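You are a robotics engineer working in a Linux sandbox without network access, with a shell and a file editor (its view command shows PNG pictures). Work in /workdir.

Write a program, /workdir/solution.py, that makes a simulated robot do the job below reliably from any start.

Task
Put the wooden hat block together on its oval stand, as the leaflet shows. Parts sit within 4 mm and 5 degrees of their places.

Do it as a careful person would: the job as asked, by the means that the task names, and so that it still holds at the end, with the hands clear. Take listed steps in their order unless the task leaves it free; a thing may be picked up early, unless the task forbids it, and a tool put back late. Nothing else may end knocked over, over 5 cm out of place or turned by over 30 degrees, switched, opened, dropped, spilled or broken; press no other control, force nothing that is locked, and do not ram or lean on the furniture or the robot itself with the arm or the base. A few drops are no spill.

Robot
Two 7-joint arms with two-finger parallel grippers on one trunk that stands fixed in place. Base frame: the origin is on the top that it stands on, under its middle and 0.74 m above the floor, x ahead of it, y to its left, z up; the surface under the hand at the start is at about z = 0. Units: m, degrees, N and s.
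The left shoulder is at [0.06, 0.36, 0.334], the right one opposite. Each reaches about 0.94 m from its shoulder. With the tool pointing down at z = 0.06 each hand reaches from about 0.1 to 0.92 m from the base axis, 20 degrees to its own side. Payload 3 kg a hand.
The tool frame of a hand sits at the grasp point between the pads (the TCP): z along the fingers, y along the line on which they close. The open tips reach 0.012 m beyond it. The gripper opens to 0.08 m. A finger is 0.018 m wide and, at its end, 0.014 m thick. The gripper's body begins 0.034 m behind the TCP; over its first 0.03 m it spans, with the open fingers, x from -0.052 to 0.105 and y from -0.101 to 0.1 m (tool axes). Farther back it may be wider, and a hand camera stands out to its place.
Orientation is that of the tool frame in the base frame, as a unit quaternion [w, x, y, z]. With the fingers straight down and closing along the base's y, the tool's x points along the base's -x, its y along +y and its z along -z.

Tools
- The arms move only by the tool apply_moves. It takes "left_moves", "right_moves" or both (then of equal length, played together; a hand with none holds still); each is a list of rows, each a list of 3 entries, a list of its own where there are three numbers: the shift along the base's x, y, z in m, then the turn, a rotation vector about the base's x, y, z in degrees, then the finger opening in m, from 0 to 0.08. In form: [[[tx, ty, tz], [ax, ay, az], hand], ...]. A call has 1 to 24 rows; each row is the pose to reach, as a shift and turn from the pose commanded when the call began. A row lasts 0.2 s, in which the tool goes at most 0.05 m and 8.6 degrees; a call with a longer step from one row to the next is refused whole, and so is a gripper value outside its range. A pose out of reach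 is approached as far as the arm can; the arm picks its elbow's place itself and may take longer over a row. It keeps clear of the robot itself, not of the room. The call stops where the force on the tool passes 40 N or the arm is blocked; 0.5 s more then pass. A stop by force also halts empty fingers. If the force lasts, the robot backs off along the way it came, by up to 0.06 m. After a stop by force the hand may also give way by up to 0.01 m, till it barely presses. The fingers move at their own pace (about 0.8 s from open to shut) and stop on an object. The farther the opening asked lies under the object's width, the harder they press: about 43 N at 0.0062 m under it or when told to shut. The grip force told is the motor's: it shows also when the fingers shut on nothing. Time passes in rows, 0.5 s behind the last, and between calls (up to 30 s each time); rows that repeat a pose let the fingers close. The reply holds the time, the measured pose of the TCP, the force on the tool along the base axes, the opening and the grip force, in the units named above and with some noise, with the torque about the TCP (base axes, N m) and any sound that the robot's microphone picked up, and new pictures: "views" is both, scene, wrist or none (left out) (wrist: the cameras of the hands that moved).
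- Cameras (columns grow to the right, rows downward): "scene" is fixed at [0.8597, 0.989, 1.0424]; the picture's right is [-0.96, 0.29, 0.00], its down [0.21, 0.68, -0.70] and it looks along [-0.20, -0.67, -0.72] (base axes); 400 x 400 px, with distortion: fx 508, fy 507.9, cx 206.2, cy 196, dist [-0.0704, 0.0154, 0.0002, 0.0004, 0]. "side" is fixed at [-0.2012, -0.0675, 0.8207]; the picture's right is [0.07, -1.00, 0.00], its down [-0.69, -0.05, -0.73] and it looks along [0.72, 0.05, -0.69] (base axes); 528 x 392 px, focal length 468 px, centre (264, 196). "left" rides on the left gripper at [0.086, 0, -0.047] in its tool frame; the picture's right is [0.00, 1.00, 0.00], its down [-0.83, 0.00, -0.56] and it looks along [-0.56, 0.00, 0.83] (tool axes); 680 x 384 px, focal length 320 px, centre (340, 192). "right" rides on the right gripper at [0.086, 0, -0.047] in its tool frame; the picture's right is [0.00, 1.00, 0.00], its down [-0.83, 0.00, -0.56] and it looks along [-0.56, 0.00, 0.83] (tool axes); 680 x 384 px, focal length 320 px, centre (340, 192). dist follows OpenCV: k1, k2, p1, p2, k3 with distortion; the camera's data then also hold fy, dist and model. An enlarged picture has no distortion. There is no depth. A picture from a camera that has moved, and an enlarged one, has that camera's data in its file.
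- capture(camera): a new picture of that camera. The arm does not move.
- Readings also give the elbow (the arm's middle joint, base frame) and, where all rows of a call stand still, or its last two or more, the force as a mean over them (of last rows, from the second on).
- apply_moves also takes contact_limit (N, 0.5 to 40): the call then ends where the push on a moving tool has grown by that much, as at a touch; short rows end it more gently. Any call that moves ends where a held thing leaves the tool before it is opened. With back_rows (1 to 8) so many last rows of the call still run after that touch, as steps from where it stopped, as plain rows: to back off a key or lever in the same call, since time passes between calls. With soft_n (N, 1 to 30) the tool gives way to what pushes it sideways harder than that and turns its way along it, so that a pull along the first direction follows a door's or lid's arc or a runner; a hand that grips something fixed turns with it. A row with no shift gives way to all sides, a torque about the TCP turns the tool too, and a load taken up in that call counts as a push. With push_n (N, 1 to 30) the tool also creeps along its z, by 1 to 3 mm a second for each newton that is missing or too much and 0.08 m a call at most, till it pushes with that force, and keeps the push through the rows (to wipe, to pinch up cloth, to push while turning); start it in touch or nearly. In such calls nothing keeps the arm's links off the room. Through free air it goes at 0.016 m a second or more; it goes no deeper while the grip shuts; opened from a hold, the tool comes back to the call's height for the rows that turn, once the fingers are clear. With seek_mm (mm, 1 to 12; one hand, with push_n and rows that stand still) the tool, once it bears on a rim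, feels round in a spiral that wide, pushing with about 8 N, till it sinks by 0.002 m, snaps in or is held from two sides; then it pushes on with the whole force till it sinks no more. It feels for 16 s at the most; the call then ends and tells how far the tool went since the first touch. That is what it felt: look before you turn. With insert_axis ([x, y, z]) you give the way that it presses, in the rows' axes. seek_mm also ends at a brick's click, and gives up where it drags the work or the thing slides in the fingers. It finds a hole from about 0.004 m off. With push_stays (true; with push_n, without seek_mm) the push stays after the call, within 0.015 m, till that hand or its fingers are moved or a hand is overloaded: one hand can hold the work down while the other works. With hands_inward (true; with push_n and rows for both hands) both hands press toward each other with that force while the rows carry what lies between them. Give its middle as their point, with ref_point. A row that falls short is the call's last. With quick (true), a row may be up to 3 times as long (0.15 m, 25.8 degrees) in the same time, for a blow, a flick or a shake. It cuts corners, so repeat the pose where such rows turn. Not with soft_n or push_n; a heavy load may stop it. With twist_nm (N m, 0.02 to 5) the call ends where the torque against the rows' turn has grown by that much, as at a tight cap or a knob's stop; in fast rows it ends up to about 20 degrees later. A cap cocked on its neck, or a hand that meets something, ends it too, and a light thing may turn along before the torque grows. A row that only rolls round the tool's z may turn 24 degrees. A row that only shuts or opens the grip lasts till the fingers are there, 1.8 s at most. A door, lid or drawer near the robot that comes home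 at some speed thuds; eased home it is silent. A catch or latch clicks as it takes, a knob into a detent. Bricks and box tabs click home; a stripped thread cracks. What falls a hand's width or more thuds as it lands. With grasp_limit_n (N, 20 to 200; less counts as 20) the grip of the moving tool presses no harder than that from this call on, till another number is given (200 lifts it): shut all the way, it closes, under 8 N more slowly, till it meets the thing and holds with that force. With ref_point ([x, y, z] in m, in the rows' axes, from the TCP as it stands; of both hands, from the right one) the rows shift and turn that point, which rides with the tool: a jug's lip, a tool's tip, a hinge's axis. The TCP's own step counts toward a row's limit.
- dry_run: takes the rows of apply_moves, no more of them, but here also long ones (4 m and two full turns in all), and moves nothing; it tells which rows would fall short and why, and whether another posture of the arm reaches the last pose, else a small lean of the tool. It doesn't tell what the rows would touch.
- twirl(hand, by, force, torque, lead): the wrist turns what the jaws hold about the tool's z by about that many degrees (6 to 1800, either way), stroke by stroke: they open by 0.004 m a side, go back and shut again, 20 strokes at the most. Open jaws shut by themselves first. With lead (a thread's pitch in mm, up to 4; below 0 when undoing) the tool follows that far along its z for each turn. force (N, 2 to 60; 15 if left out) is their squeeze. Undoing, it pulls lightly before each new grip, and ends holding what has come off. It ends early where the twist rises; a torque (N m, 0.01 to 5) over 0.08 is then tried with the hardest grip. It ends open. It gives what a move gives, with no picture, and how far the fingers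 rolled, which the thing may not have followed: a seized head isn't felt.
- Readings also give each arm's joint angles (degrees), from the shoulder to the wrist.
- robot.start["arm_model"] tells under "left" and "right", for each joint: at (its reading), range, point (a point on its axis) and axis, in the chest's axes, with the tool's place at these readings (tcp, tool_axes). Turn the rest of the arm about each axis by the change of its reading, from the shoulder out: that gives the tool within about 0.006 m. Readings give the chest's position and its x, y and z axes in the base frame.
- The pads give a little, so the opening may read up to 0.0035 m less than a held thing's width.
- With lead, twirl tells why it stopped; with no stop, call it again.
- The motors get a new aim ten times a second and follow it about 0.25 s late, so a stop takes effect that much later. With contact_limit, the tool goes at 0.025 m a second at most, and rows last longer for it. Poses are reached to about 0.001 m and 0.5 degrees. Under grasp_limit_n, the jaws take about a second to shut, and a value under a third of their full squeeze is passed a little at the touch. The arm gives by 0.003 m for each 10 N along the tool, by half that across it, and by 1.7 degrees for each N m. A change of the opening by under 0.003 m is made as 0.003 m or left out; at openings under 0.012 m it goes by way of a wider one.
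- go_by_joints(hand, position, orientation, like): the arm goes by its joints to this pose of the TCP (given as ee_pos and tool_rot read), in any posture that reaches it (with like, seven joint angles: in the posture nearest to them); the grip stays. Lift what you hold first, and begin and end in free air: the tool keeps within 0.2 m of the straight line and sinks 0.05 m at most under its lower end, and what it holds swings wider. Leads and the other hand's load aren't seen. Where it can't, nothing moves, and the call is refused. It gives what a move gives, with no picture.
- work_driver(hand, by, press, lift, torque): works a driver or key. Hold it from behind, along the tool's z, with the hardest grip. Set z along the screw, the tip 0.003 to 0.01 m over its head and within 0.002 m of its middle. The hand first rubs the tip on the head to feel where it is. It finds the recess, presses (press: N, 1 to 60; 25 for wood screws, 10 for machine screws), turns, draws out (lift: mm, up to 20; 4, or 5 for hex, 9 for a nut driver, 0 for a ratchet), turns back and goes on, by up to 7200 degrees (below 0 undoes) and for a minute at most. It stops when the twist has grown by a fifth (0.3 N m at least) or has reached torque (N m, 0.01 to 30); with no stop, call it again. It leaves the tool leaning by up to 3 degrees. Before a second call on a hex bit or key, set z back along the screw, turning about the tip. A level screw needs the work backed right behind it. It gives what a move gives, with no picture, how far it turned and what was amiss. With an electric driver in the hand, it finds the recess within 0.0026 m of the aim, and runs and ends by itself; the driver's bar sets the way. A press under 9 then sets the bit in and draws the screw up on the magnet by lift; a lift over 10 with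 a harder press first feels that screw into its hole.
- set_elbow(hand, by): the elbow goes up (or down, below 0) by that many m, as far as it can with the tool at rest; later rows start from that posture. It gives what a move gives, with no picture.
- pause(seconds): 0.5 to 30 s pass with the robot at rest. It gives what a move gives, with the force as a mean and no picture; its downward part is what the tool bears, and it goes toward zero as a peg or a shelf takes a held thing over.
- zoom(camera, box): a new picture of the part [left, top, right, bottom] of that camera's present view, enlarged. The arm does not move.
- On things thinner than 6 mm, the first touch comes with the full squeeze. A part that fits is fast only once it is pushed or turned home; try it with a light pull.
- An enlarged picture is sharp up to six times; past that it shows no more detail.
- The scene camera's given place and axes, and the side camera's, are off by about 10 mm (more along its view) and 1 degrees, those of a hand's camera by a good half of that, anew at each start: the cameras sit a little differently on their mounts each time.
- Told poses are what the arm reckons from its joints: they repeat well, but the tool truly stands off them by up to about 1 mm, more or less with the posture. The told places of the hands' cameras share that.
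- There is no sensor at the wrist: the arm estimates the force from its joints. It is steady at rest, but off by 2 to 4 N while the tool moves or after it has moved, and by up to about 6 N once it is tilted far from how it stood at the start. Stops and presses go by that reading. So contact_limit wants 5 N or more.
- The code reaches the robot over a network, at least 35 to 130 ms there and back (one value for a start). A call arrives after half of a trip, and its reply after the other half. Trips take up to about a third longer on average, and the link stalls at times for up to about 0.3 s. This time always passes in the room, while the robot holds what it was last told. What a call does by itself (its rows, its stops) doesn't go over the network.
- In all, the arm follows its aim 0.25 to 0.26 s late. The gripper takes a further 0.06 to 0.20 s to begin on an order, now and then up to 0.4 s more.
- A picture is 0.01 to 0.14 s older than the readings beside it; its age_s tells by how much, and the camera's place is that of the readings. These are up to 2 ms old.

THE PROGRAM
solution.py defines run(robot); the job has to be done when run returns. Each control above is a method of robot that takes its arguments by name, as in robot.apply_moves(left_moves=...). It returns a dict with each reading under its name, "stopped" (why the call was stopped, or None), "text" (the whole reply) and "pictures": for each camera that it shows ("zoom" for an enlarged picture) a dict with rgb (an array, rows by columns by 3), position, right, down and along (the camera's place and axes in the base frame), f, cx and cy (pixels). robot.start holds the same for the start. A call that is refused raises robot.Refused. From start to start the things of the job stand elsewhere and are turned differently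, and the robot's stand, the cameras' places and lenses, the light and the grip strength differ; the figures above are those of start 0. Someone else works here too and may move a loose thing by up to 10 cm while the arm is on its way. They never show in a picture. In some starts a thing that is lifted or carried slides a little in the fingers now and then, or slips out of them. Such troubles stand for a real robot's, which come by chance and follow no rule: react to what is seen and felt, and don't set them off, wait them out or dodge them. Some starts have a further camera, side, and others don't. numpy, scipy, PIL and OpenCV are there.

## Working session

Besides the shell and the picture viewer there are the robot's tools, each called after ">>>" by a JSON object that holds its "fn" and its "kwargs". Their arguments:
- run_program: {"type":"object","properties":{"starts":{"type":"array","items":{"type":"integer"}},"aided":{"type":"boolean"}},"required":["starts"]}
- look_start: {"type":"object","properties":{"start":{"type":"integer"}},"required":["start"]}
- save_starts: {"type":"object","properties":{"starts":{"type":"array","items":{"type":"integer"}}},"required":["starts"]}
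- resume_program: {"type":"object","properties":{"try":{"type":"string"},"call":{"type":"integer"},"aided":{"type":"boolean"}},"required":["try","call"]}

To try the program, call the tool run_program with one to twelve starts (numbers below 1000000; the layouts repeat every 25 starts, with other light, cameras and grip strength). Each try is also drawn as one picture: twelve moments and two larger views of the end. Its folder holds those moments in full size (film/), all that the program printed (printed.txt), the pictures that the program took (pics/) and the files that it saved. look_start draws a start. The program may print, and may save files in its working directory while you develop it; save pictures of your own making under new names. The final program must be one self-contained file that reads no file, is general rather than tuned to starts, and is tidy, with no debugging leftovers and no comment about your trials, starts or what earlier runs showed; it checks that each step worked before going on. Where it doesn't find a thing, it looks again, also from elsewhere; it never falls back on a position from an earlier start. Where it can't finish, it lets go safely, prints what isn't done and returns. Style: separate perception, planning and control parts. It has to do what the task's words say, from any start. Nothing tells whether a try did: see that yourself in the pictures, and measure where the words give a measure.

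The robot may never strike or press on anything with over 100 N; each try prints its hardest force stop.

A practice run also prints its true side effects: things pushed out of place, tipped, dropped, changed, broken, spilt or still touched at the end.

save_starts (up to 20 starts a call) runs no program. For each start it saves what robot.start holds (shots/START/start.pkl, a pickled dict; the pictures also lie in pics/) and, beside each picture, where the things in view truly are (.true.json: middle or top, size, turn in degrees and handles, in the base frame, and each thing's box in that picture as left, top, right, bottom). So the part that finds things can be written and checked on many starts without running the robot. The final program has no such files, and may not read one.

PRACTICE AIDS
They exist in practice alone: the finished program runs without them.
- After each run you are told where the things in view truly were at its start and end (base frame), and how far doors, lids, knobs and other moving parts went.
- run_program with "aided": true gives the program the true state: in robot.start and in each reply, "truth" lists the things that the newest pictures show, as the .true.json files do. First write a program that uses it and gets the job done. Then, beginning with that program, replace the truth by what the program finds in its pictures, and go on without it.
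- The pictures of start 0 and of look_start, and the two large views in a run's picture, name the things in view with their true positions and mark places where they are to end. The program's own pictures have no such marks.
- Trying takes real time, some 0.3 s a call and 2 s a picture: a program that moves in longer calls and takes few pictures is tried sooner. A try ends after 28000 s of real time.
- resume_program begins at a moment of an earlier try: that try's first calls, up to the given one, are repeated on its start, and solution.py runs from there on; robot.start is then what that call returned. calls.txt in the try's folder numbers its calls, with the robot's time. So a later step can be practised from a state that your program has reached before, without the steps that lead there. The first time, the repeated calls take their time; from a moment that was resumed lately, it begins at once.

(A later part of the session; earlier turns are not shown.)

View /workdir/v/m_scene0.png

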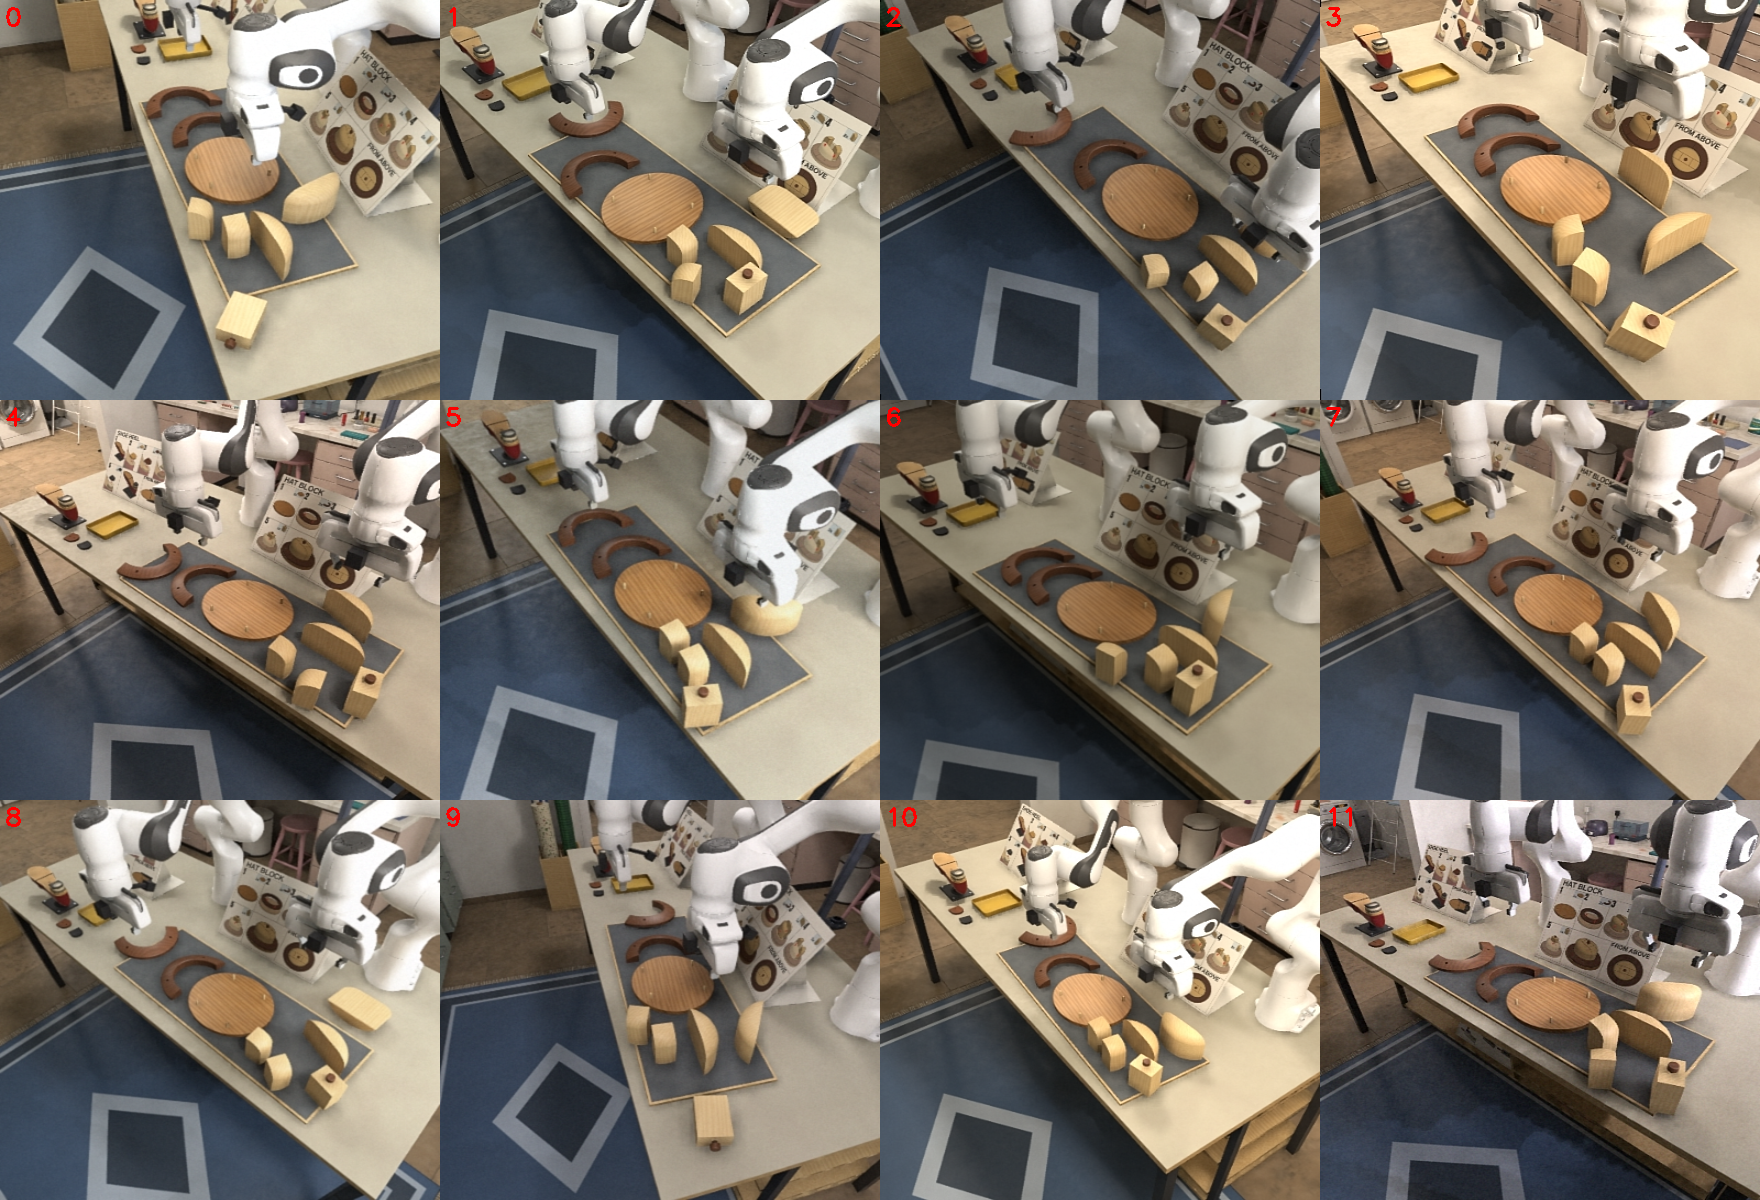

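View /workdir/v/m_scene1.png

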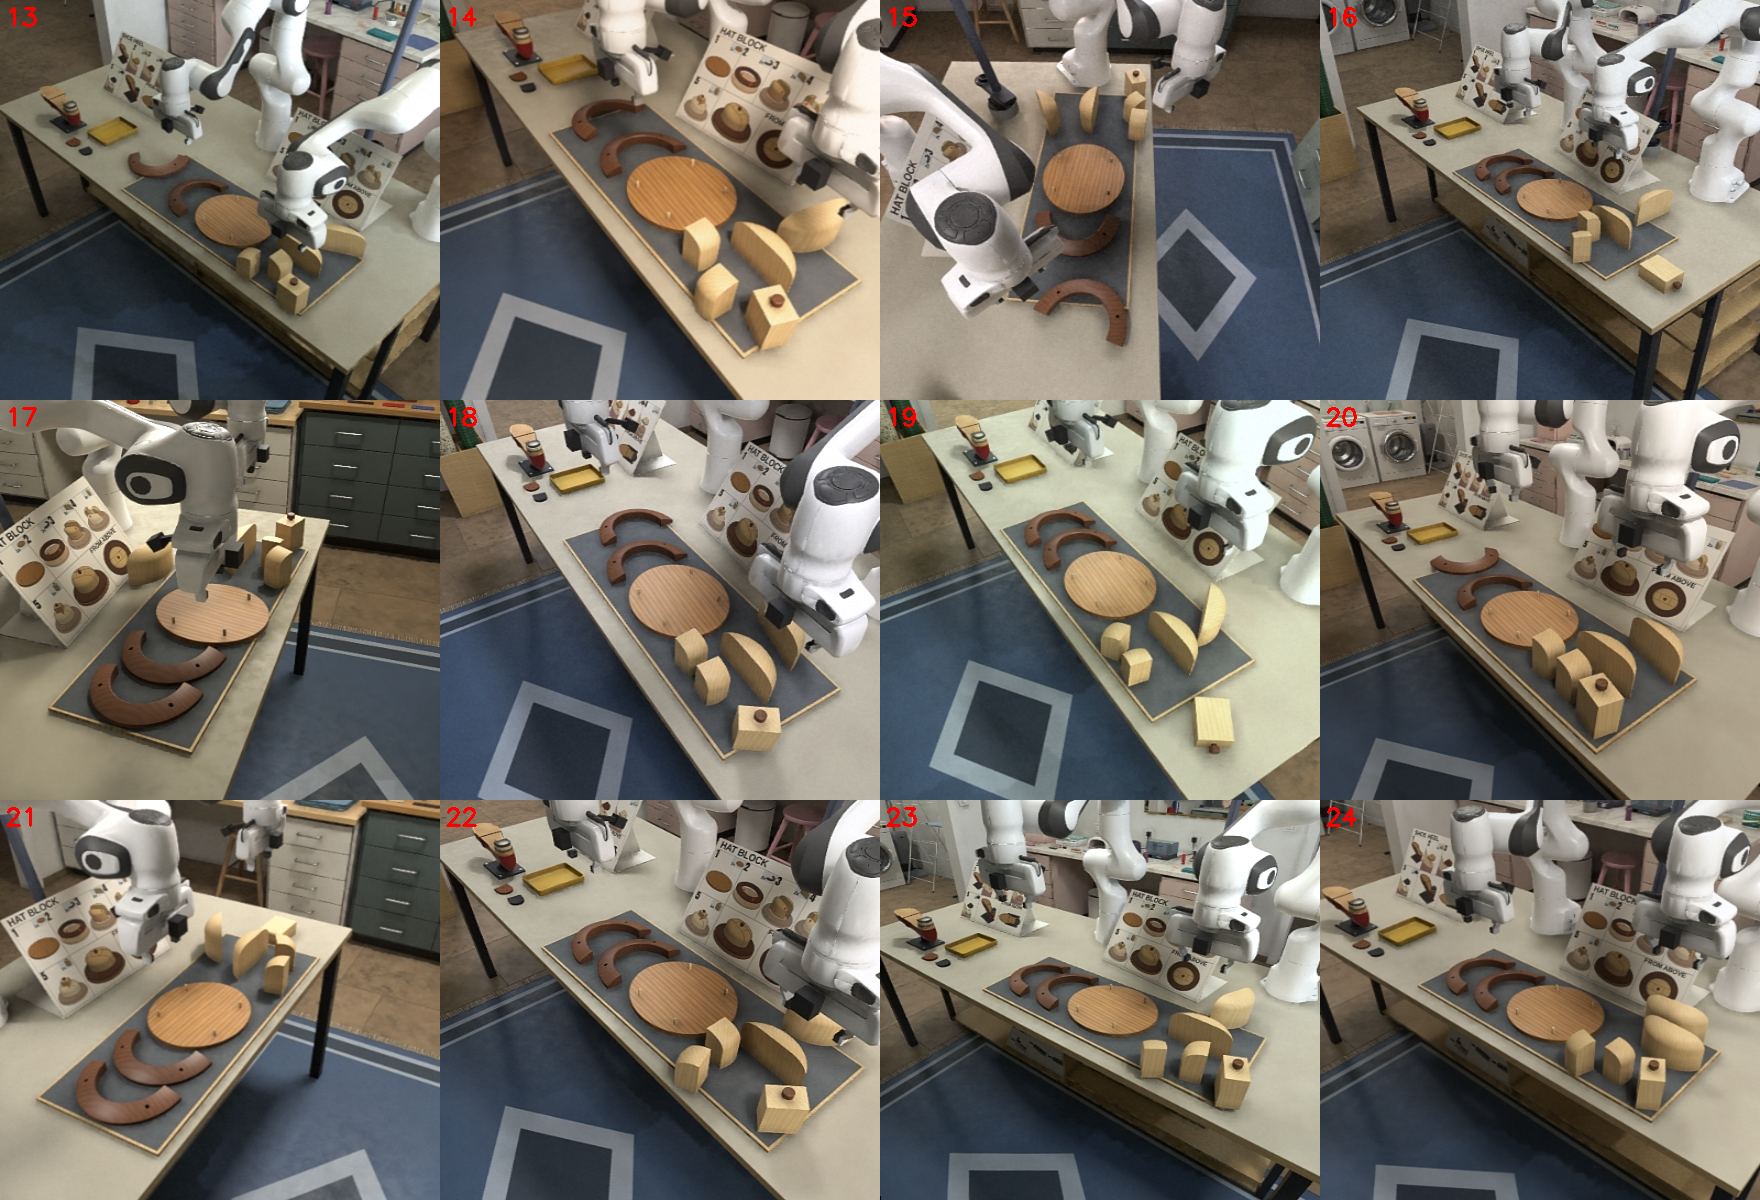

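View /workdir/v/m_side0.png

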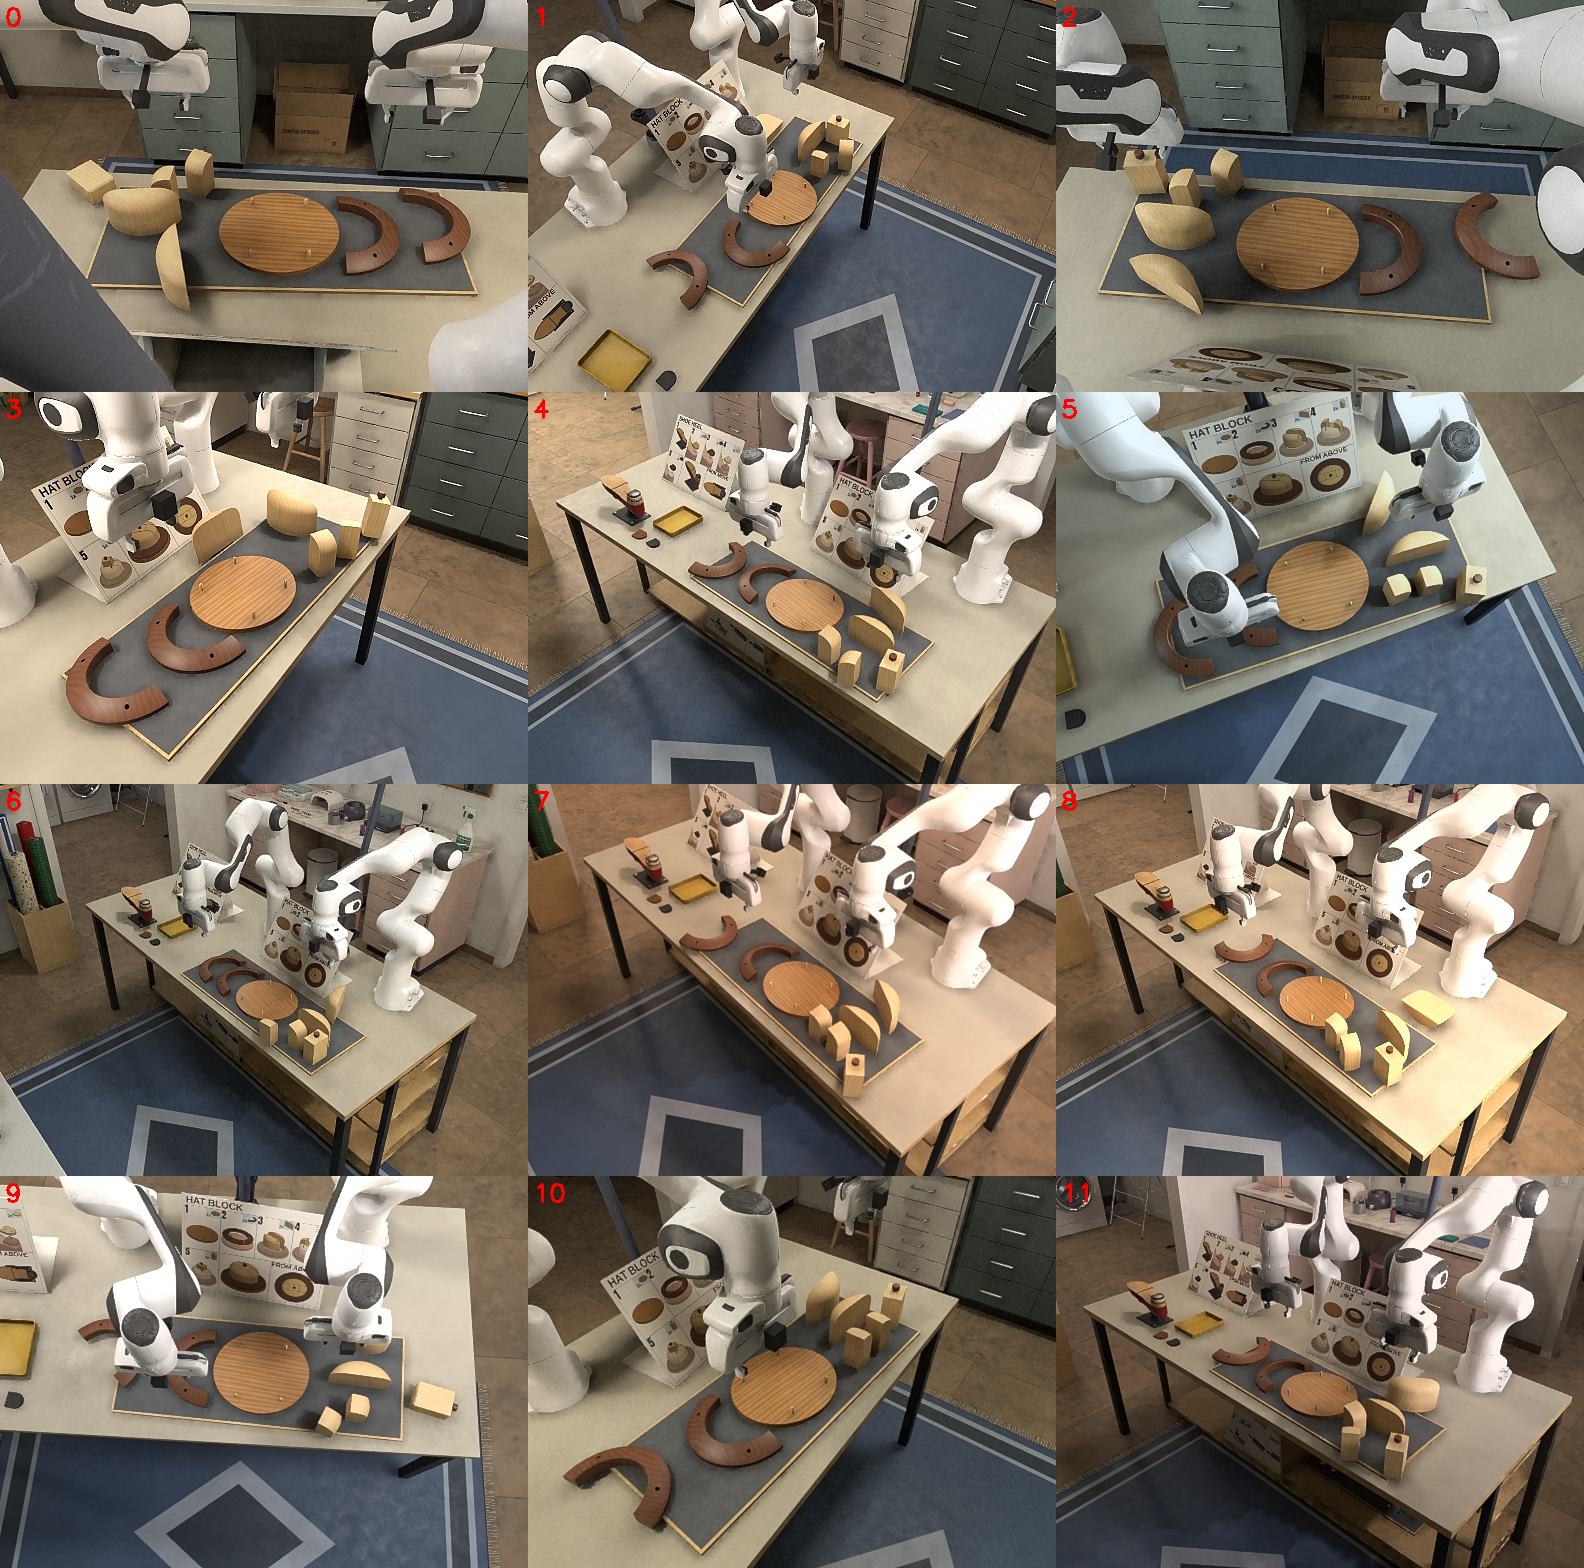

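```bash
cd /workdir; cat > solution.py <<'EOF'
import numpy as np, pickle
from PIL import Image
def proj(c,p):
    d=np.array(p)-c['position']; z=d@c['along']
    return np.array([c['cx']+c['f']*(d@c['right'])/z, c['cy']+c['f']*(d@c['down'])/z])
def run(robot):
    print(robot.start.get('truth'))
    rows=[[[0,0.04*i,0.01*i],[0,0,0],0.08] for i in range(1,8)]
    rr=[[[0,-0.04*i,0.01*i],[0,0,0],0.08] for i in range(1,8)]
    r=robot.apply_moves(left_moves=rows,right_moves=rr,views='both')
    print(r['text']); print(r.keys())
    c=r['pictures']['scene']
    u,v=proj(c,[0.2,0.0,0.133])
    r=robot.zoom(camera='scene',box=[int(u-90),int(max(0,v-90)),int(min(400,u+90)),int(v+90)])
    print(r['text'], {k:(v if k!='rgb' else v.shape) for k,v in r['pictures']['zoom'].items()})
    c=robot.capture(camera='side')['pictures']['side']
    u,v=proj(c,[0.2,0.045,0.133])
    print(u,v)
    for b in ([u-90,v-70,u+90,v+80],[u-90,v-65,u+10,v+10],[u-10,v-65,u+90,v+10],[u-90,v-5,u+10,v+70],[u-10,v-5,u+90,v+70]):
        r=robot.zoom(camera='side',box=[int(max(0,x)) for x in b])
        print({k:(v if k!='rgb' else v.shape) for k,v in r['pictures']['zoom'].items()})
EOF
```

```text
(no output)
```

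>>> {"fn": "run_program", "kwargs": {"starts": [9], "aided": true}}

```text
start 9: the program ran to its end; ended at 4 s after 8 calls; force stops 0; side effects: none; picture: runs/003_start9/film.png
truly, at the start (base frame, m): oval block stand middle [0.515, 0.08, 0.03], turned 87.0 degrees; brim half middle [0.506, -0.128, 0.026], turned -93.0 degrees; brim half middle [0.454, -0.339, 0.025], turned 134.0 degrees; long crown piece middle [0.401, 0.352, 0.063], turned -123.0 degrees; long crown piece middle [0.512, 0.355, 0.063], turned 85.0 degrees; short crown piece middle [0.662, 0.273, 0.063], turned 66.0 degrees; short crown piece middle [0.617, 0.351, 0.063], turned 84.0 degrees; key piece middle [0.574, 0.573, 0.025], turned 166.0 degrees; hat board middle [0.515, 0.08, 0.006], turned 87.0 degrees; leaflet middle [0.183, 0.045, 0.133], turned 83.0 degrees
truly, at the end (base frame, m): oval block stand middle [0.515, 0.08, 0.03], turned 87.0 degrees; brim half middle [0.506, -0.128, 0.026], turned -93.0 degrees; brim half middle [0.454, -0.339, 0.025], turned 134.0 degrees; long crown piece middle [0.401, 0.352, 0.063], turned -123.0 degrees; long crown piece middle [0.512, 0.355, 0.063], turned 85.0 degrees; short crown piece middle [0.662, 0.273, 0.063], turned 66.0 degrees; short crown piece middle [0.617, 0.351, 0.063], turned 84.0 degrees; key piece middle [0.574, 0.573, 0.025], turned 166.0 degrees; black heel tip middle [0.635, -0.614, 0.005], turned 84.0 degrees
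e: [0.03, 0.04, 0.08]
right_width: 0.0801
right_finger_force: 0.1
right_joint angles: [1.2, 0.0, -6.7, 113.7, 0.0, 66.4, -5.6]
right_elbow: [0.1419, -0.3682, 0.6498]
left joints allow a turn about the tool's z of: [190.0, -140.0]
right joints allow a turn about the tool's z of: [120.0, -200.0]
chest position: [0.0001, -0.0001, 0.3341]
chest axes: [[1.0, 0.0, 0.0], [0.0, 1.0, 0.0], [0.0, 0.0, 1.0]]
dict_keys(['stopped', 'text', 'time_s', 'left_ee_pos', 'left_tool_rot', 'left_wrist_force', 'left_torque', 'left_width', 'left_finger_force', 'left_joint angles', 'left_elbow', 'right_ee_pos', 'right_tool_rot', 'right_wrist_force', 'right_torque', 'right_width', 'right_finger_force', 'right_joint angles', 'right_elbow', "left joints allow a turn about the tool's z of", "right joints allow a turn about the tool's z of", 'chest position', 'chest axes', 'truth', 'pictures'])
2.15 times; it has an f, cx and cy of its own {'position': array([0.7616, 0.8801, 0.7925]), 'right': array([-0.9647,  0.2635,  0.    ]), 'down': array([ 0.1859,  0.6806, -0.7087]), 'along': array([-0.1867, -0.6837, -0.7055]), 'f': 751.5, 'cx': -4.0, 'cy': 358.1, 'age_s': 0.051, 'rgb': (400, 400, 3)}
255.78781400917796 76.36351737134949
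{'position': array([0.9774, 0.1066, 1.4946]), 'right': array([-0.0491,  0.9988,  0.    ]), 'down': array([ 0.9538,  0.0469, -0.2968]), 'along': array([-0.2964, -0.0146, -0.9549]), 'f': 1407.3, 'cx': 287.5, 'cy': 496.5, 'age_s': 0.052, 'rgb': (392, 528, 3)}
{'position': array([0.9774, 0.1066, 1.4946]), 'right': array([-0.0491,  0.9988,  0.    ]), 'down': array([ 0.9538,  0.0469, -0.2968]), 'along': array([-0.2964, -0.0146, -0.9549]), 'f': 2814.6, 'cx': 520.1, 'cy': 966.9, 'age_s': 0.05, 'rgb': (392, 528, 3)}
{'position': array([0.9774, 0.1066, 1.4946]), 'right': array([-0.0491,  0.9988,  0.    ]), 'down': array([ 0.9538,  0.0469, -0.2968]), 'along': array([-0.2964, -0.0146, -0.9549]), 'f': 2814.6, 'cx': 102.0, 'cy': 966.9, 'age_s': 0.047, 'rgb': (392, 528, 3)}
{'position': array([0.9774, 0.1066, 1.4946]), 'right': array([-0.0491,  0.9988,  0.    ]), 'down': array([ 0.9538,  0.0469, -0.2968]), 'along': array([-0.2964, -0.0146, -0.9549]), 'f': 2814.6, 'cx': 520.1, 'cy': 653.3, 'age_s': 0.044, 'rgb': (392, 528, 3)}
{'position': array([0.9774, 0.1066, 1.4946]), 'right': array([-0.0491,  0.9988,  0.    ]), 'down': array([ 0.9538,  0.0469, -0.2968]), 'along': array([-0.2964, -0.0146, -0.9549]), 'f': 2814.6, 'cx': 102.0, 'cy': 653.3, 'age_s': 0.051, 'rgb': (392, 528, 3)}
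```

```bash
cd /workdir; ls -R runs/003_start9; cat runs/003_start9/printed.txt | head -30; cat runs/003_start9/calls.txt; python -c "
from PIL import Image
import glob,numpy as np
f=sorted(glob.glob('runs/003_start9/pics/*zoom*.png'))
print(f)
ims=[np.array(Image.open(x).convert('RGB')) for x in f[-4:]]
Image.fromarray(np.vstack([np.hstack(ims[:2]),np.hstack(ims[2:])])).resize((1584,1176),Image.LANCZOS).save('v/leaf.png')
"
```

```text
runs/003_start9:
calls.txt
film
film.png
pics
printed.txt
solution.py

runs/003_start9/film:
00_0s.png
01_0s.png
02_0s.png
03_3s.png
04_3s.png
05_3s.png
06_3s.png
07_3s.png
08_3s.png
09_4s.png
10_4s.png
11_4s.png

runs/003_start9/pics:
000_left.json
000_left.png
000_right.json
000_right.png
000_scene.json
000_scene.png
000_side.json
000_side.png
001_left.json
001_left.png
001_right.json
001_right.png
001_scene.json
001_scene.png
002_zoom.json
002_zoom.png
003_side.json
003_side.png
004_zoom.json
004_zoom.png
005_zoom.json
005_zoom.png
006_zoom.json
006_zoom.png
007_zoom.json
007_zoom.png
008_zoom.json
008_zoom.png
[{'name': 'oval block stand', 'centre': [0.515, 0.08, 0.03], 'size': [0.274, 0.244, 0.037], 'yaw': 87.0, 'tilt': 0, 'foot_top_z': [0.011, 0.048]}, {'name': 'brim half', 'centre': [0.506, -0.128, 0.026], 'size': [0.132, 0.236, 0.03], 'yaw': -93.0, 'tilt': 0, 'foot_top_z': [0.011, 0.041]}, {'name': 'brim half', 'centre': [0.454, -0.339, 0.025], 'size': [0.132, 0.236, 0.03], 'yaw': 134.0, 'tilt': 4, 'foot_top_z': [0.0, 0.05]}, {'name': 'long crown piece', 'centre': [0.401, 0.352, 0.063], 'size': [0.169, 0.05, 0.104], 'yaw': -123.0, 'tilt': 0, 'foot_top_z': [0.011, 0.115]}, {'name': 'long crown piece', 'centre': [0.512, 0.355, 0.063], 'size': [0.169, 0.05, 0.104], 'yaw': 85.0, 'tilt': 0, 'foot_top_z': [0.011, 0.115]}, {'name': 'short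 crown piece', 'centre': [0.662, 0.273, 0.063], 'size': [0.054, 0.05, 0.104], 'yaw': 66.0, 'tilt': 0, 'foot_top_z': [0.011, 0.115]}, {'name': 'short crown piece', 'centre': [0.617, 0.351, 0.063], 'size': [0.054, 0.05, 0.104], 'yaw': 84.0, 'tilt': 0, 'foot_top_z': [0.011, 0.115]}, {'name': 'key piece', 'centre': [0.574, 0.573, 0.025], 'size': [0.072, 0.05, 0.124], 'yaw': 166.0, 'tilt': 90, 'foot_top_z': [0.0, 0.05]}, {'name': 'hat board', 'centre': [0.515, 0.08, 0.006], 'size': [0.82, 0.31, 0.011], 'yaw': 87.0, 'tilt': 0, 'foot_top_z': [0.0, 0.011]}, {'name': 'leaflet', 'centre': [0.183, 0.045, 0.133], 'size': [0.42, 0.193, 0.265], 'yaw': 83.0, 'tilt': 0, 'foot_top_z': [0.0, 0.265]}]
time_s: 2.8
left_ee_pos: [0.4994, 0.5615, 0.3334]
left_tool_rot: [0.0, 0.0, 1.0, 0.0]
left_wrist_force: [0.1, -1.8, 0.5]
left_torque: [0.21, -0.08, -0.05]
left_width: 0.0801
left_finger_force: 0.0
left_joint angles: [-8.8, -11.3, -15.2, 130.8, -3.4, 60.2, -22.0]
left_elbow: [0.0721, 0.3839, 0.6599]
right_ee_pos: [0.6129, -0.4135, 0.3646]
right_tool_rot: [0.0, 0.0, 1.0, 0.0]
right_wrist_force: [1.4, -0.6, 1.1]
right_torque: [0.03, 0.04, 0.08]
right_width: 0.0801
right_finger_force: 0.1
right_joint angles: [1.2, 0.0, -6.7, 113.7, 0.0, 66.4, -5.6]
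right_elbow: [0.1419, -0.3682, 0.6498]
left joints allow a turn about the tool's z of: [190.0, -140.0]
right joints allow a turn about the tool's z of: [120.0, -200.0]
chest position: [0.0001, -0.0001, 0.3341]
chest axes: [[1.0, 0.0, 0.0], [0.0, 1.0, 0.0], [0.0, 0.0, 1.0]]
dict_keys(['stopped', 'text', 'time_s', 'left_ee_pos', 'left_tool_rot', 'left_wrist_force', 'left_torque', 'left_width', 'left_finger_force', 'left_joint angles', 'left_elbow', 'right_ee_pos', 'right_tool_rot', 'right_wrist_force', 'right_torque', 'right_width', 'right_finger_force', 'right_joint angles', 'right_elbow', "left joints allow a turn about the tool's z of", "right joints allow a turn about the tool's z of", 'chest position', 'chest axes', 'truth', 'pictures'])
2.15 times; it has an f, cx and cy of its own {'position': array([0.7616, 0.8801, 0.7925]), 'right': array([-0.9647,  0.2635,  0.    ]), 'down': array([ 0.1859,  0.6806, -0.7087]), 'along': array([-0.1867, -0.6837, -0.7055]), 'f': 751.5, 'cx': -4.0, 'cy': 358.1, 'age_s': 0.051, 'rgb': (400, 400, 3)}
255.78781400917796 76.36351737134949
{'position': array([0.9774, 0.1066, 1.4946]), 'right': array([-0.0491,  0.9988,  0.    ]), 'down': array([ 0.9538,  0.0469, -0.2968]), 'along': array([-0.2964, -0.0146, -0.9549]), 'f': 1407.3, 'cx': 287.5, 'cy': 496.5, 'age_s': 0.052, 'rgb': (392, 528, 3)}
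{'position': array([0.9774, 0.1066, 1.4946]), 'right': array([-0.0491,  0.9988,  0.    ]), 'down': array([ 0.9538,  0.0469, -0.2968]), 'along': array([-0.2964, -0.0146, -0.9549]), 'f': 2814.6, 'cx': 520.1, 'cy': 966.9, 'age_s': 0.05, 'rgb': (392, 528, 3)}
{'position': array([0.9774, 0.1066, 1.4946]), 'right': array([-0.0491,  0.9988,  0.    ]), 'down': array([ 0.9538,  0.0469, -0.2968]), 'along': array([-0.2964, -0.0146, -0.9549]), 'f': 2814.6, 'cx': 102.0, 'cy': 966.9, 'age_s': 0.047, 'rgb': (392, 528, 3)}
{'position': array([0.9774, 0.1066, 1.4946]), 'right': array([-0.0491,  0.9988,  0.    ]), 'down': array([ 0.9538,  0.0469, -0.2968]), 'along': array([-0.2964, -0.0146, -0.9549]), 'f': 2814.6, 'cx': 520.1, 'cy': 653.3, 'age_s': 0.044, 'rgb': (392, 528, 3)}
{'position': array([0.9774, 0.1066, 1.4946]), 'right': array([-0.0491,  0.9988,  0.    ]), 'down': array([ 0.9538,  0.0469, -0.2968]), 'along': array([-0.2964, -0.0146, -0.9549]), 'f': 2814.6, 'cx': 102.0, 'cy': 653.3, 'age_s': 0.051, 'rgb': (392, 528, 3)}
1 2.8 s apply_moves
2 2.9 s zoom
3 3.0 s capture
4 3.2 s zoom
5 3.3 s zoom
6 3.4 s zoom
7 3.5 s zoom
8 3.7 s zoom
['runs/003_start9/pics/002_zoom.png', 'runs/003_start9/pics/004_zoom.png', 'runs/003_start9/pics/005_zoom.png', 'runs/003_start9/pics/006_zoom.png', 'runs/003_start9/pics/007_zoom.png', 'runs/003_start9/pics/008_zoom.png']
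```

View /workdir/v/leaf.png

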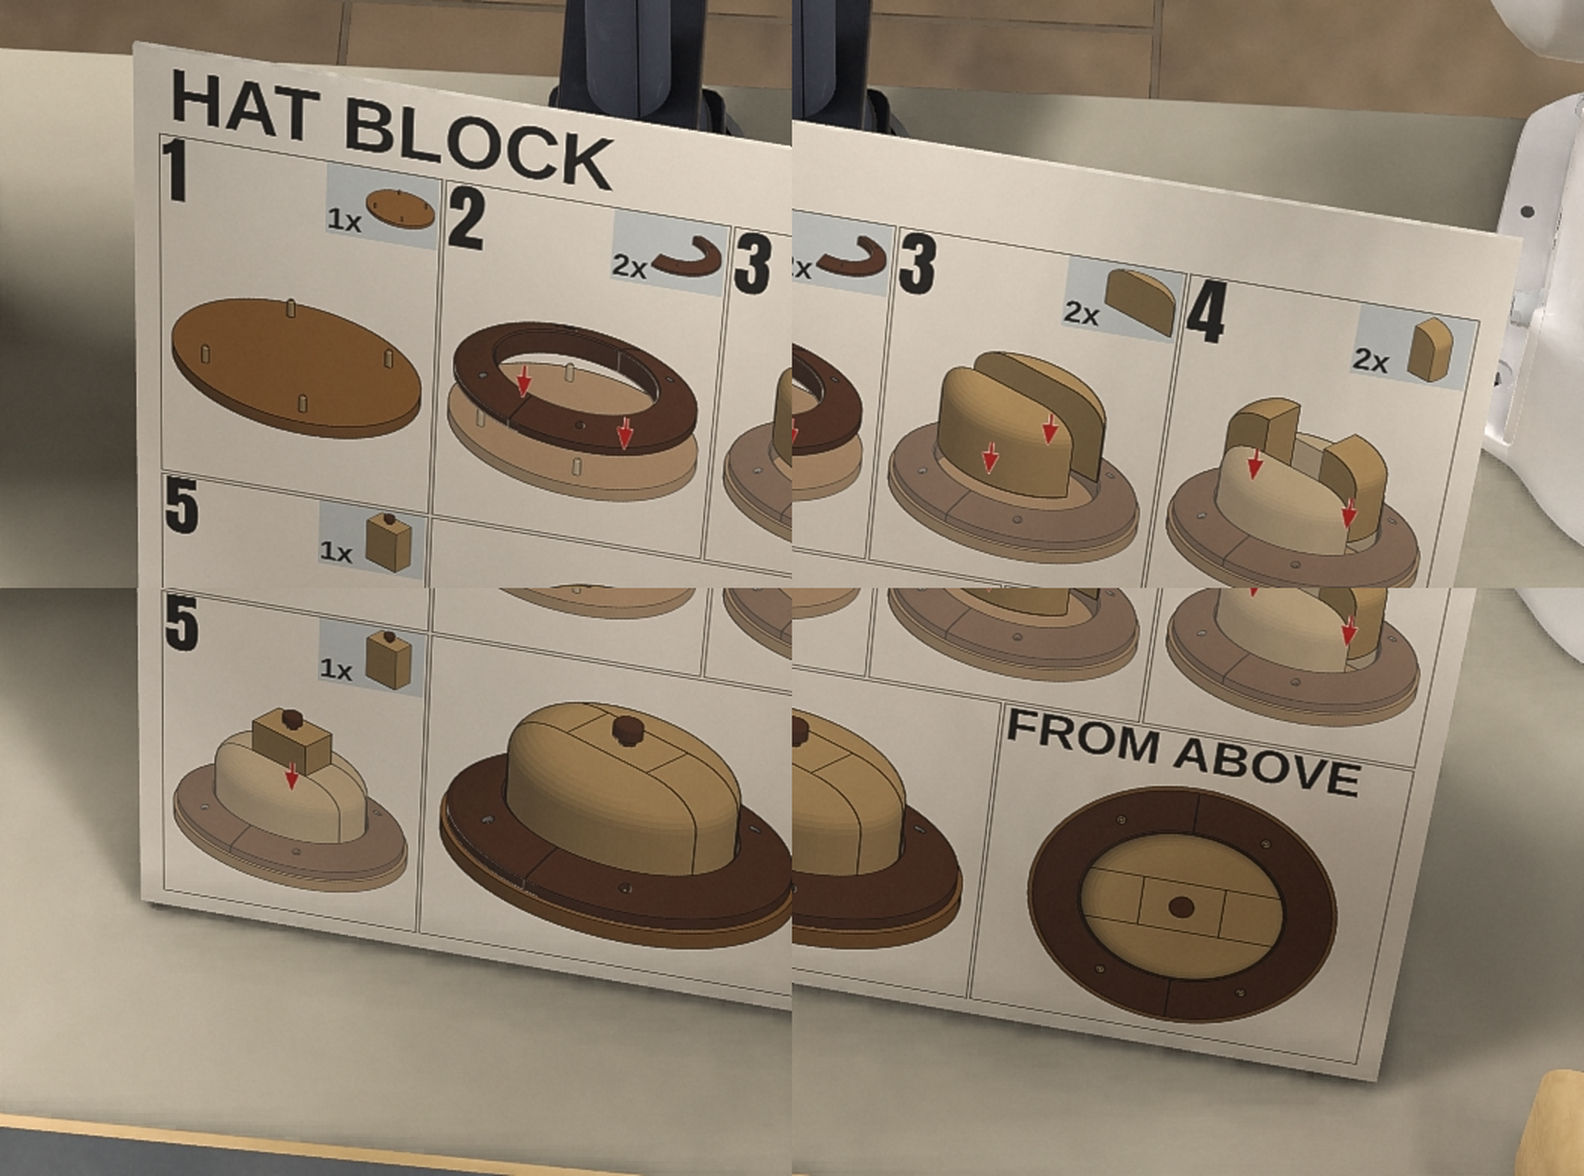

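View /workdir/runs/003_start9/film.png

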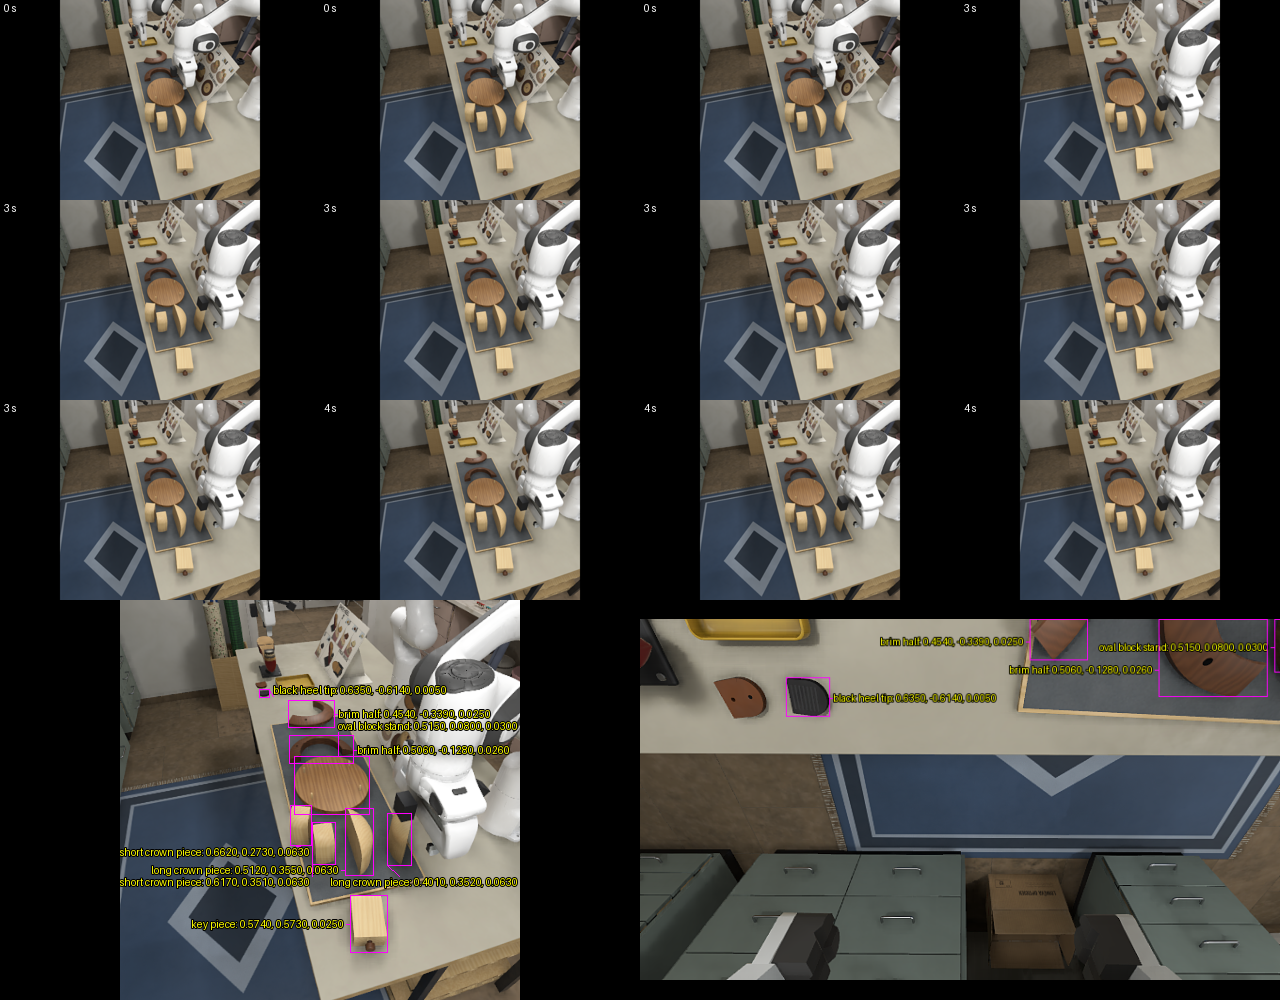

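```bash
cd /workdir; mkdir -p dev; cat > dev/xlib.py <<'EOF'
import numpy as np, pickle, os
from scipy.spatial.transform import Rotation as Rot
R0=np.diag([-1.,1,-1])
def Rz(a): return Rot.from_euler('z',a,degrees=True).as_matrix()
def Ry(a): return Rot.from_euler('y',a,degrees=True).as_matrix()
def Rx(a): return Rot.from_euler('x',a,degrees=True).as_matrix()
CAMP=np.array([0.086,0,-0.047]); CAMA=np.array([-0.5628,0,0.8265])
class X:
    def __init__(s,robot):
        s.r=robot; s.last=robot.start; s.log=[]; s.w={'left':0.08,'right':0.08}
    def pose(s,h):
        q=s.last[h+'_tool_rot']; return np.array(s.last[h+'_ee_pos']), Rot.from_quat([q[1],q[2],q[3],q[0]]).as_matrix()
    def go(s,h,p,R,w=None,step=0.045,**kw):
        if w is not None: s.w[h]=w
        for it in range(4):
            p0,Rc=s.pose(h); d=np.array(p)-p0; rv=Rot.from_matrix(R@Rc.T).as_rotvec(degrees=True)
            n=int(max(1,np.ceil(np.linalg.norm(d)/step),np.ceil(np.linalg.norm(rv)/8)))
            rows=[[list(d*i/n),list(rv*i/n),s.w[h]] for i in range(1,min(n,24)+1)]
            s.last=s.r.apply_moves(**{h+'_moves':rows},**kw)
            if s.last['stopped']: print('stopped',s.last['stopped']); break
            if n<=24: break
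        p0,Rc=s.pose(h)
        e=np.linalg.norm(p0-p)
        if e>0.003: print('short',h,np.round(p,3),np.round(p0,3),s.last['text'][:300])
        return s.last
    def snap(s,cam,tag='',box=None):
        r=s.r.capture(camera=cam) if box is None else s.r.zoom(camera=cam,box=[int(b) for b in box])
        pic=dict(r['pictures'][cam if box is None else 'zoom']); pic['cam']=cam; pic['tag']=tag; pic['zoom']=box is not None
        pic['read']={k:v for k,v in s.last.items() if k not in('pictures','text')}
        s.log.append(pic); return pic
    def look(s,h,target,dist,yaw,elev):
        R=Rz(yaw)@Ry(elev-55.75)@R0
        p=np.array(target)-dist*(R@CAMA)-R@CAMP
        s.go(h,p,R)
    def save(s,name='log.pkl'):
        pickle.dump(dict(log=s.log,start={k:v for k,v in s.r.start.items()}),open(name,'wb'))
def proj(c,p):
    d=np.array(p)-c['position']; z=d@c['along']
    return np.stack([c['cx']+c['f']*(d@c['right'])/z, c['cy']+c['f']*(d@c['down'])/z],-1)
EOF
cat > dev/e1.py <<'EOF'
def run(robot):
    print(os.getcwd(), os.listdir('.'), os.path.exists('/workdir/dev'), os.cpu_count())
    x=X(robot)
    T=robot.start['truth']
    st=[t for t in T if t['name'].startswith('oval')][0]['centre']
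    x.go('right',[0.5,-0.45,0.35],R0)
    def zoomon(h,pic,c,r):
        uv=proj(pic,c); d=(np.array(c)-pic['position'])@pic['along']; k=pic['f']*r/d
        x.snap(h,'z',[max(0,uv[0]-k*1.77),max(0,uv[1]-k),min(680,uv[0]+k*1.77),min(384,uv[1]+k)])
    for yaw,el,d in [(0,85,.36),(0,56,.4),(-60,56,.36),(-110,60,.36),(60,60,.36),(110,65,.36),(-90,35,.4)]:
        x.look('left',[0.52,0.3,0.05],d,yaw,el); p=x.snap('left')
    for t in T:
        if 'piece' in t['name']:
            x.look('left',t['centre'],0.28,0,80); p=x.snap('left'); zoomon('left',p,t['centre'],0.075 if t['size'][0]<0.1 else 0.1)
    for yaw,el,d in [(-90,35,.35),(-90,60,.3),(-45,80,.3),(0,88,.3)]:
        x.look('left',st,d,yaw,el); p=x.snap('left')
    x.go('left',[0.45,0.5,0.35],R0)
    for yaw,el,d in [(0,85,.36),(0,56,.4),(-60,56,.36),(60,60,.36),(110,65,.36),(90,35,.4)]:
        x.look('right',[0.52,-0.15,0.03],d,yaw,el); p=x.snap('right')
    for t in T:
        if 'brim' in t['name']:
            for yaw,el in [(0,88),(90,40)]:
                x.look('right',t['centre'],0.25,yaw,el); p=x.snap('right')
    for yaw,el,d in [(90,30,.35),(90,60,.25),(0,88,.25)]:
        x.look('right',st,d,yaw,el); p=x.snap('right'); zoomon('right',p,st,0.08)
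    x.save()
EOF
cat dev/xlib.py dev/e1.py > solution.py
```

```text
(no output)
```

>>> {"fn": "run_program", "kwargs": {"starts": [8], "aided": true}}

```text
start 8: the program ran to its end; ended at 80 s after 68 calls; force stops 0; side effects: none; picture: runs/004_start8/film.png
truly, at the start (base frame, m): oval block stand middle [0.512, 0.073, 0.03], turned 89.0 degrees; brim half middle [0.507, -0.135, 0.026], turned -91.0 degrees; brim half middle [0.502, -0.33, 0.026], turned 64.0 degrees; long crown piece middle [0.277, 0.379, 0.025], turned 84.0 degrees; long crown piece middle [0.465, 0.392, 0.063], turned 69.0 degrees; short crown piece middle [0.602, 0.261, 0.063], turned 93.0 degrees; short crown piece middle [0.634, 0.349, 0.063], turned 62.0 degrees; key piece middle [0.591, 0.46, 0.073], turned -103.0 degrees; hat board middle [0.512, 0.073, 0.006], turned 89.0 degrees
truly, at the end (base frame, m): oval block stand middle [0.512, 0.073, 0.03], turned 89.0 degrees; brim half middle [0.507, -0.135, 0.026], turned -91.0 degrees; brim half middle [0.502, -0.33, 0.026], turned 64.0 degrees; long crown piece middle [0.277, 0.379, 0.025], turned 84.0 degrees; long crown piece middle [0.465, 0.392, 0.063], turned 69.0 degrees; short crown piece middle [0.602, 0.261, 0.063], turned 93.0 degrees; short crown piece middle [0.634, 0.349, 0.063], turned 62.0 degrees; key piece middle [0.591, 0.46, 0.073], turned -103.0 degrees; hat board middle [0.512, 0.073, 0.006], turned 89.0 degrees; leaflet middle [0.171, -0.011, 0.133], turned 91.0 degrees
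/workdir/runs/004_start8 ['.link', 'solution.py', 'printed.txt', 'pics'] True 2
stopped stopped in row 10 (left hand): the arm was blocked (upper arm on something outside); the commanded pose is now the measured one
short left [0.52  0.531 0.266] [0.536 0.351 0.295] time_s: 21.0
left_ee_pos: [0.5357, 0.3506, 0.2952]
left_tool_rot: [0.098, 0.993, -0.069, -0.009]
left_wrist_force: [0.5, -0.7, -0.4]
left_torque: [0.23, -0.02, -0.01]
left_width: 0.0799
left_finger_force: 0.1
left_joint angles: [-107.2, -92.8, 64.9, 126.4, 82.5, 121.8, 119.1]
left_elbow: [0.225, 0.0
```

```bash
cd /workdir; cat runs/004_start8/printed.txt; ls runs/004_start8; cat > dev/mont.py <<'EOF'
import pickle,sys,cv2,numpy as np
from PIL import Image
def mont(ims,W,name,labels=None,scale=1):
    h=max(i.shape[0] for i in ims); w=max(i.shape[1] for i in ims)
    out=np.zeros((h*((len(ims)+W-1)//W),w*W,3),np.uint8)
    for k,i in enumerate(ims):
        i=np.ascontiguousarray(i).copy()
        if labels is not None: cv2.putText(i,str(labels[k]),(5,22),0,0.7,(255,0,0),2)
        out[k//W*h:k//W*h+i.shape[0],k%W*w:k%W*w+i.shape[1]]=i
    if scale!=1: out=cv2.resize(out,None,fx=scale,fy=scale,interpolation=cv2.INTER_AREA if scale<1 else cv2.INTER_CUBIC)
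    Image.fromarray(out).save(name)
if __name__=='__main__':
    L=pickle.load(open(sys.argv[1],'rb'))['log']; idx=eval(sys.argv[2]); print(len(L))
    mont([L[i]['rgb'] for i in idx],int(sys.argv[3]),'v/m.png',list(idx),float(sys.argv[4]) if len(sys.argv)>4 else 1)
EOF
python dev/mont.py runs/004_start8/log.pkl "[0,1,2,3,4,5,6,8,10,12,14,16]" 3 0.9
```

```text
/workdir/runs/004_start8 ['.link', 'solution.py', 'printed.txt', 'pics'] True 2
stopped stopped in row 10 (left hand): the arm was blocked (upper arm on something outside); the commanded pose is now the measured one
short left [0.52  0.531 0.266] [0.536 0.351 0.295] time_s: 21.0
left_ee_pos: [0.5357, 0.3506, 0.2952]
left_tool_rot: [0.098, 0.993, -0.069, -0.009]
left_wrist_force: [0.5, -0.7, -0.4]
left_torque: [0.23, -0.02, -0.01]
left_width: 0.0799
left_finger_force: 0.1
left_joint angles: [-107.2, -92.8, 64.9, 126.4, 82.5, 121.8, 119.1]
left_elbow: [0.225, 0.0
calls.txt
film
film.png
log.pkl
pics
printed.txt
solution.py
37
```

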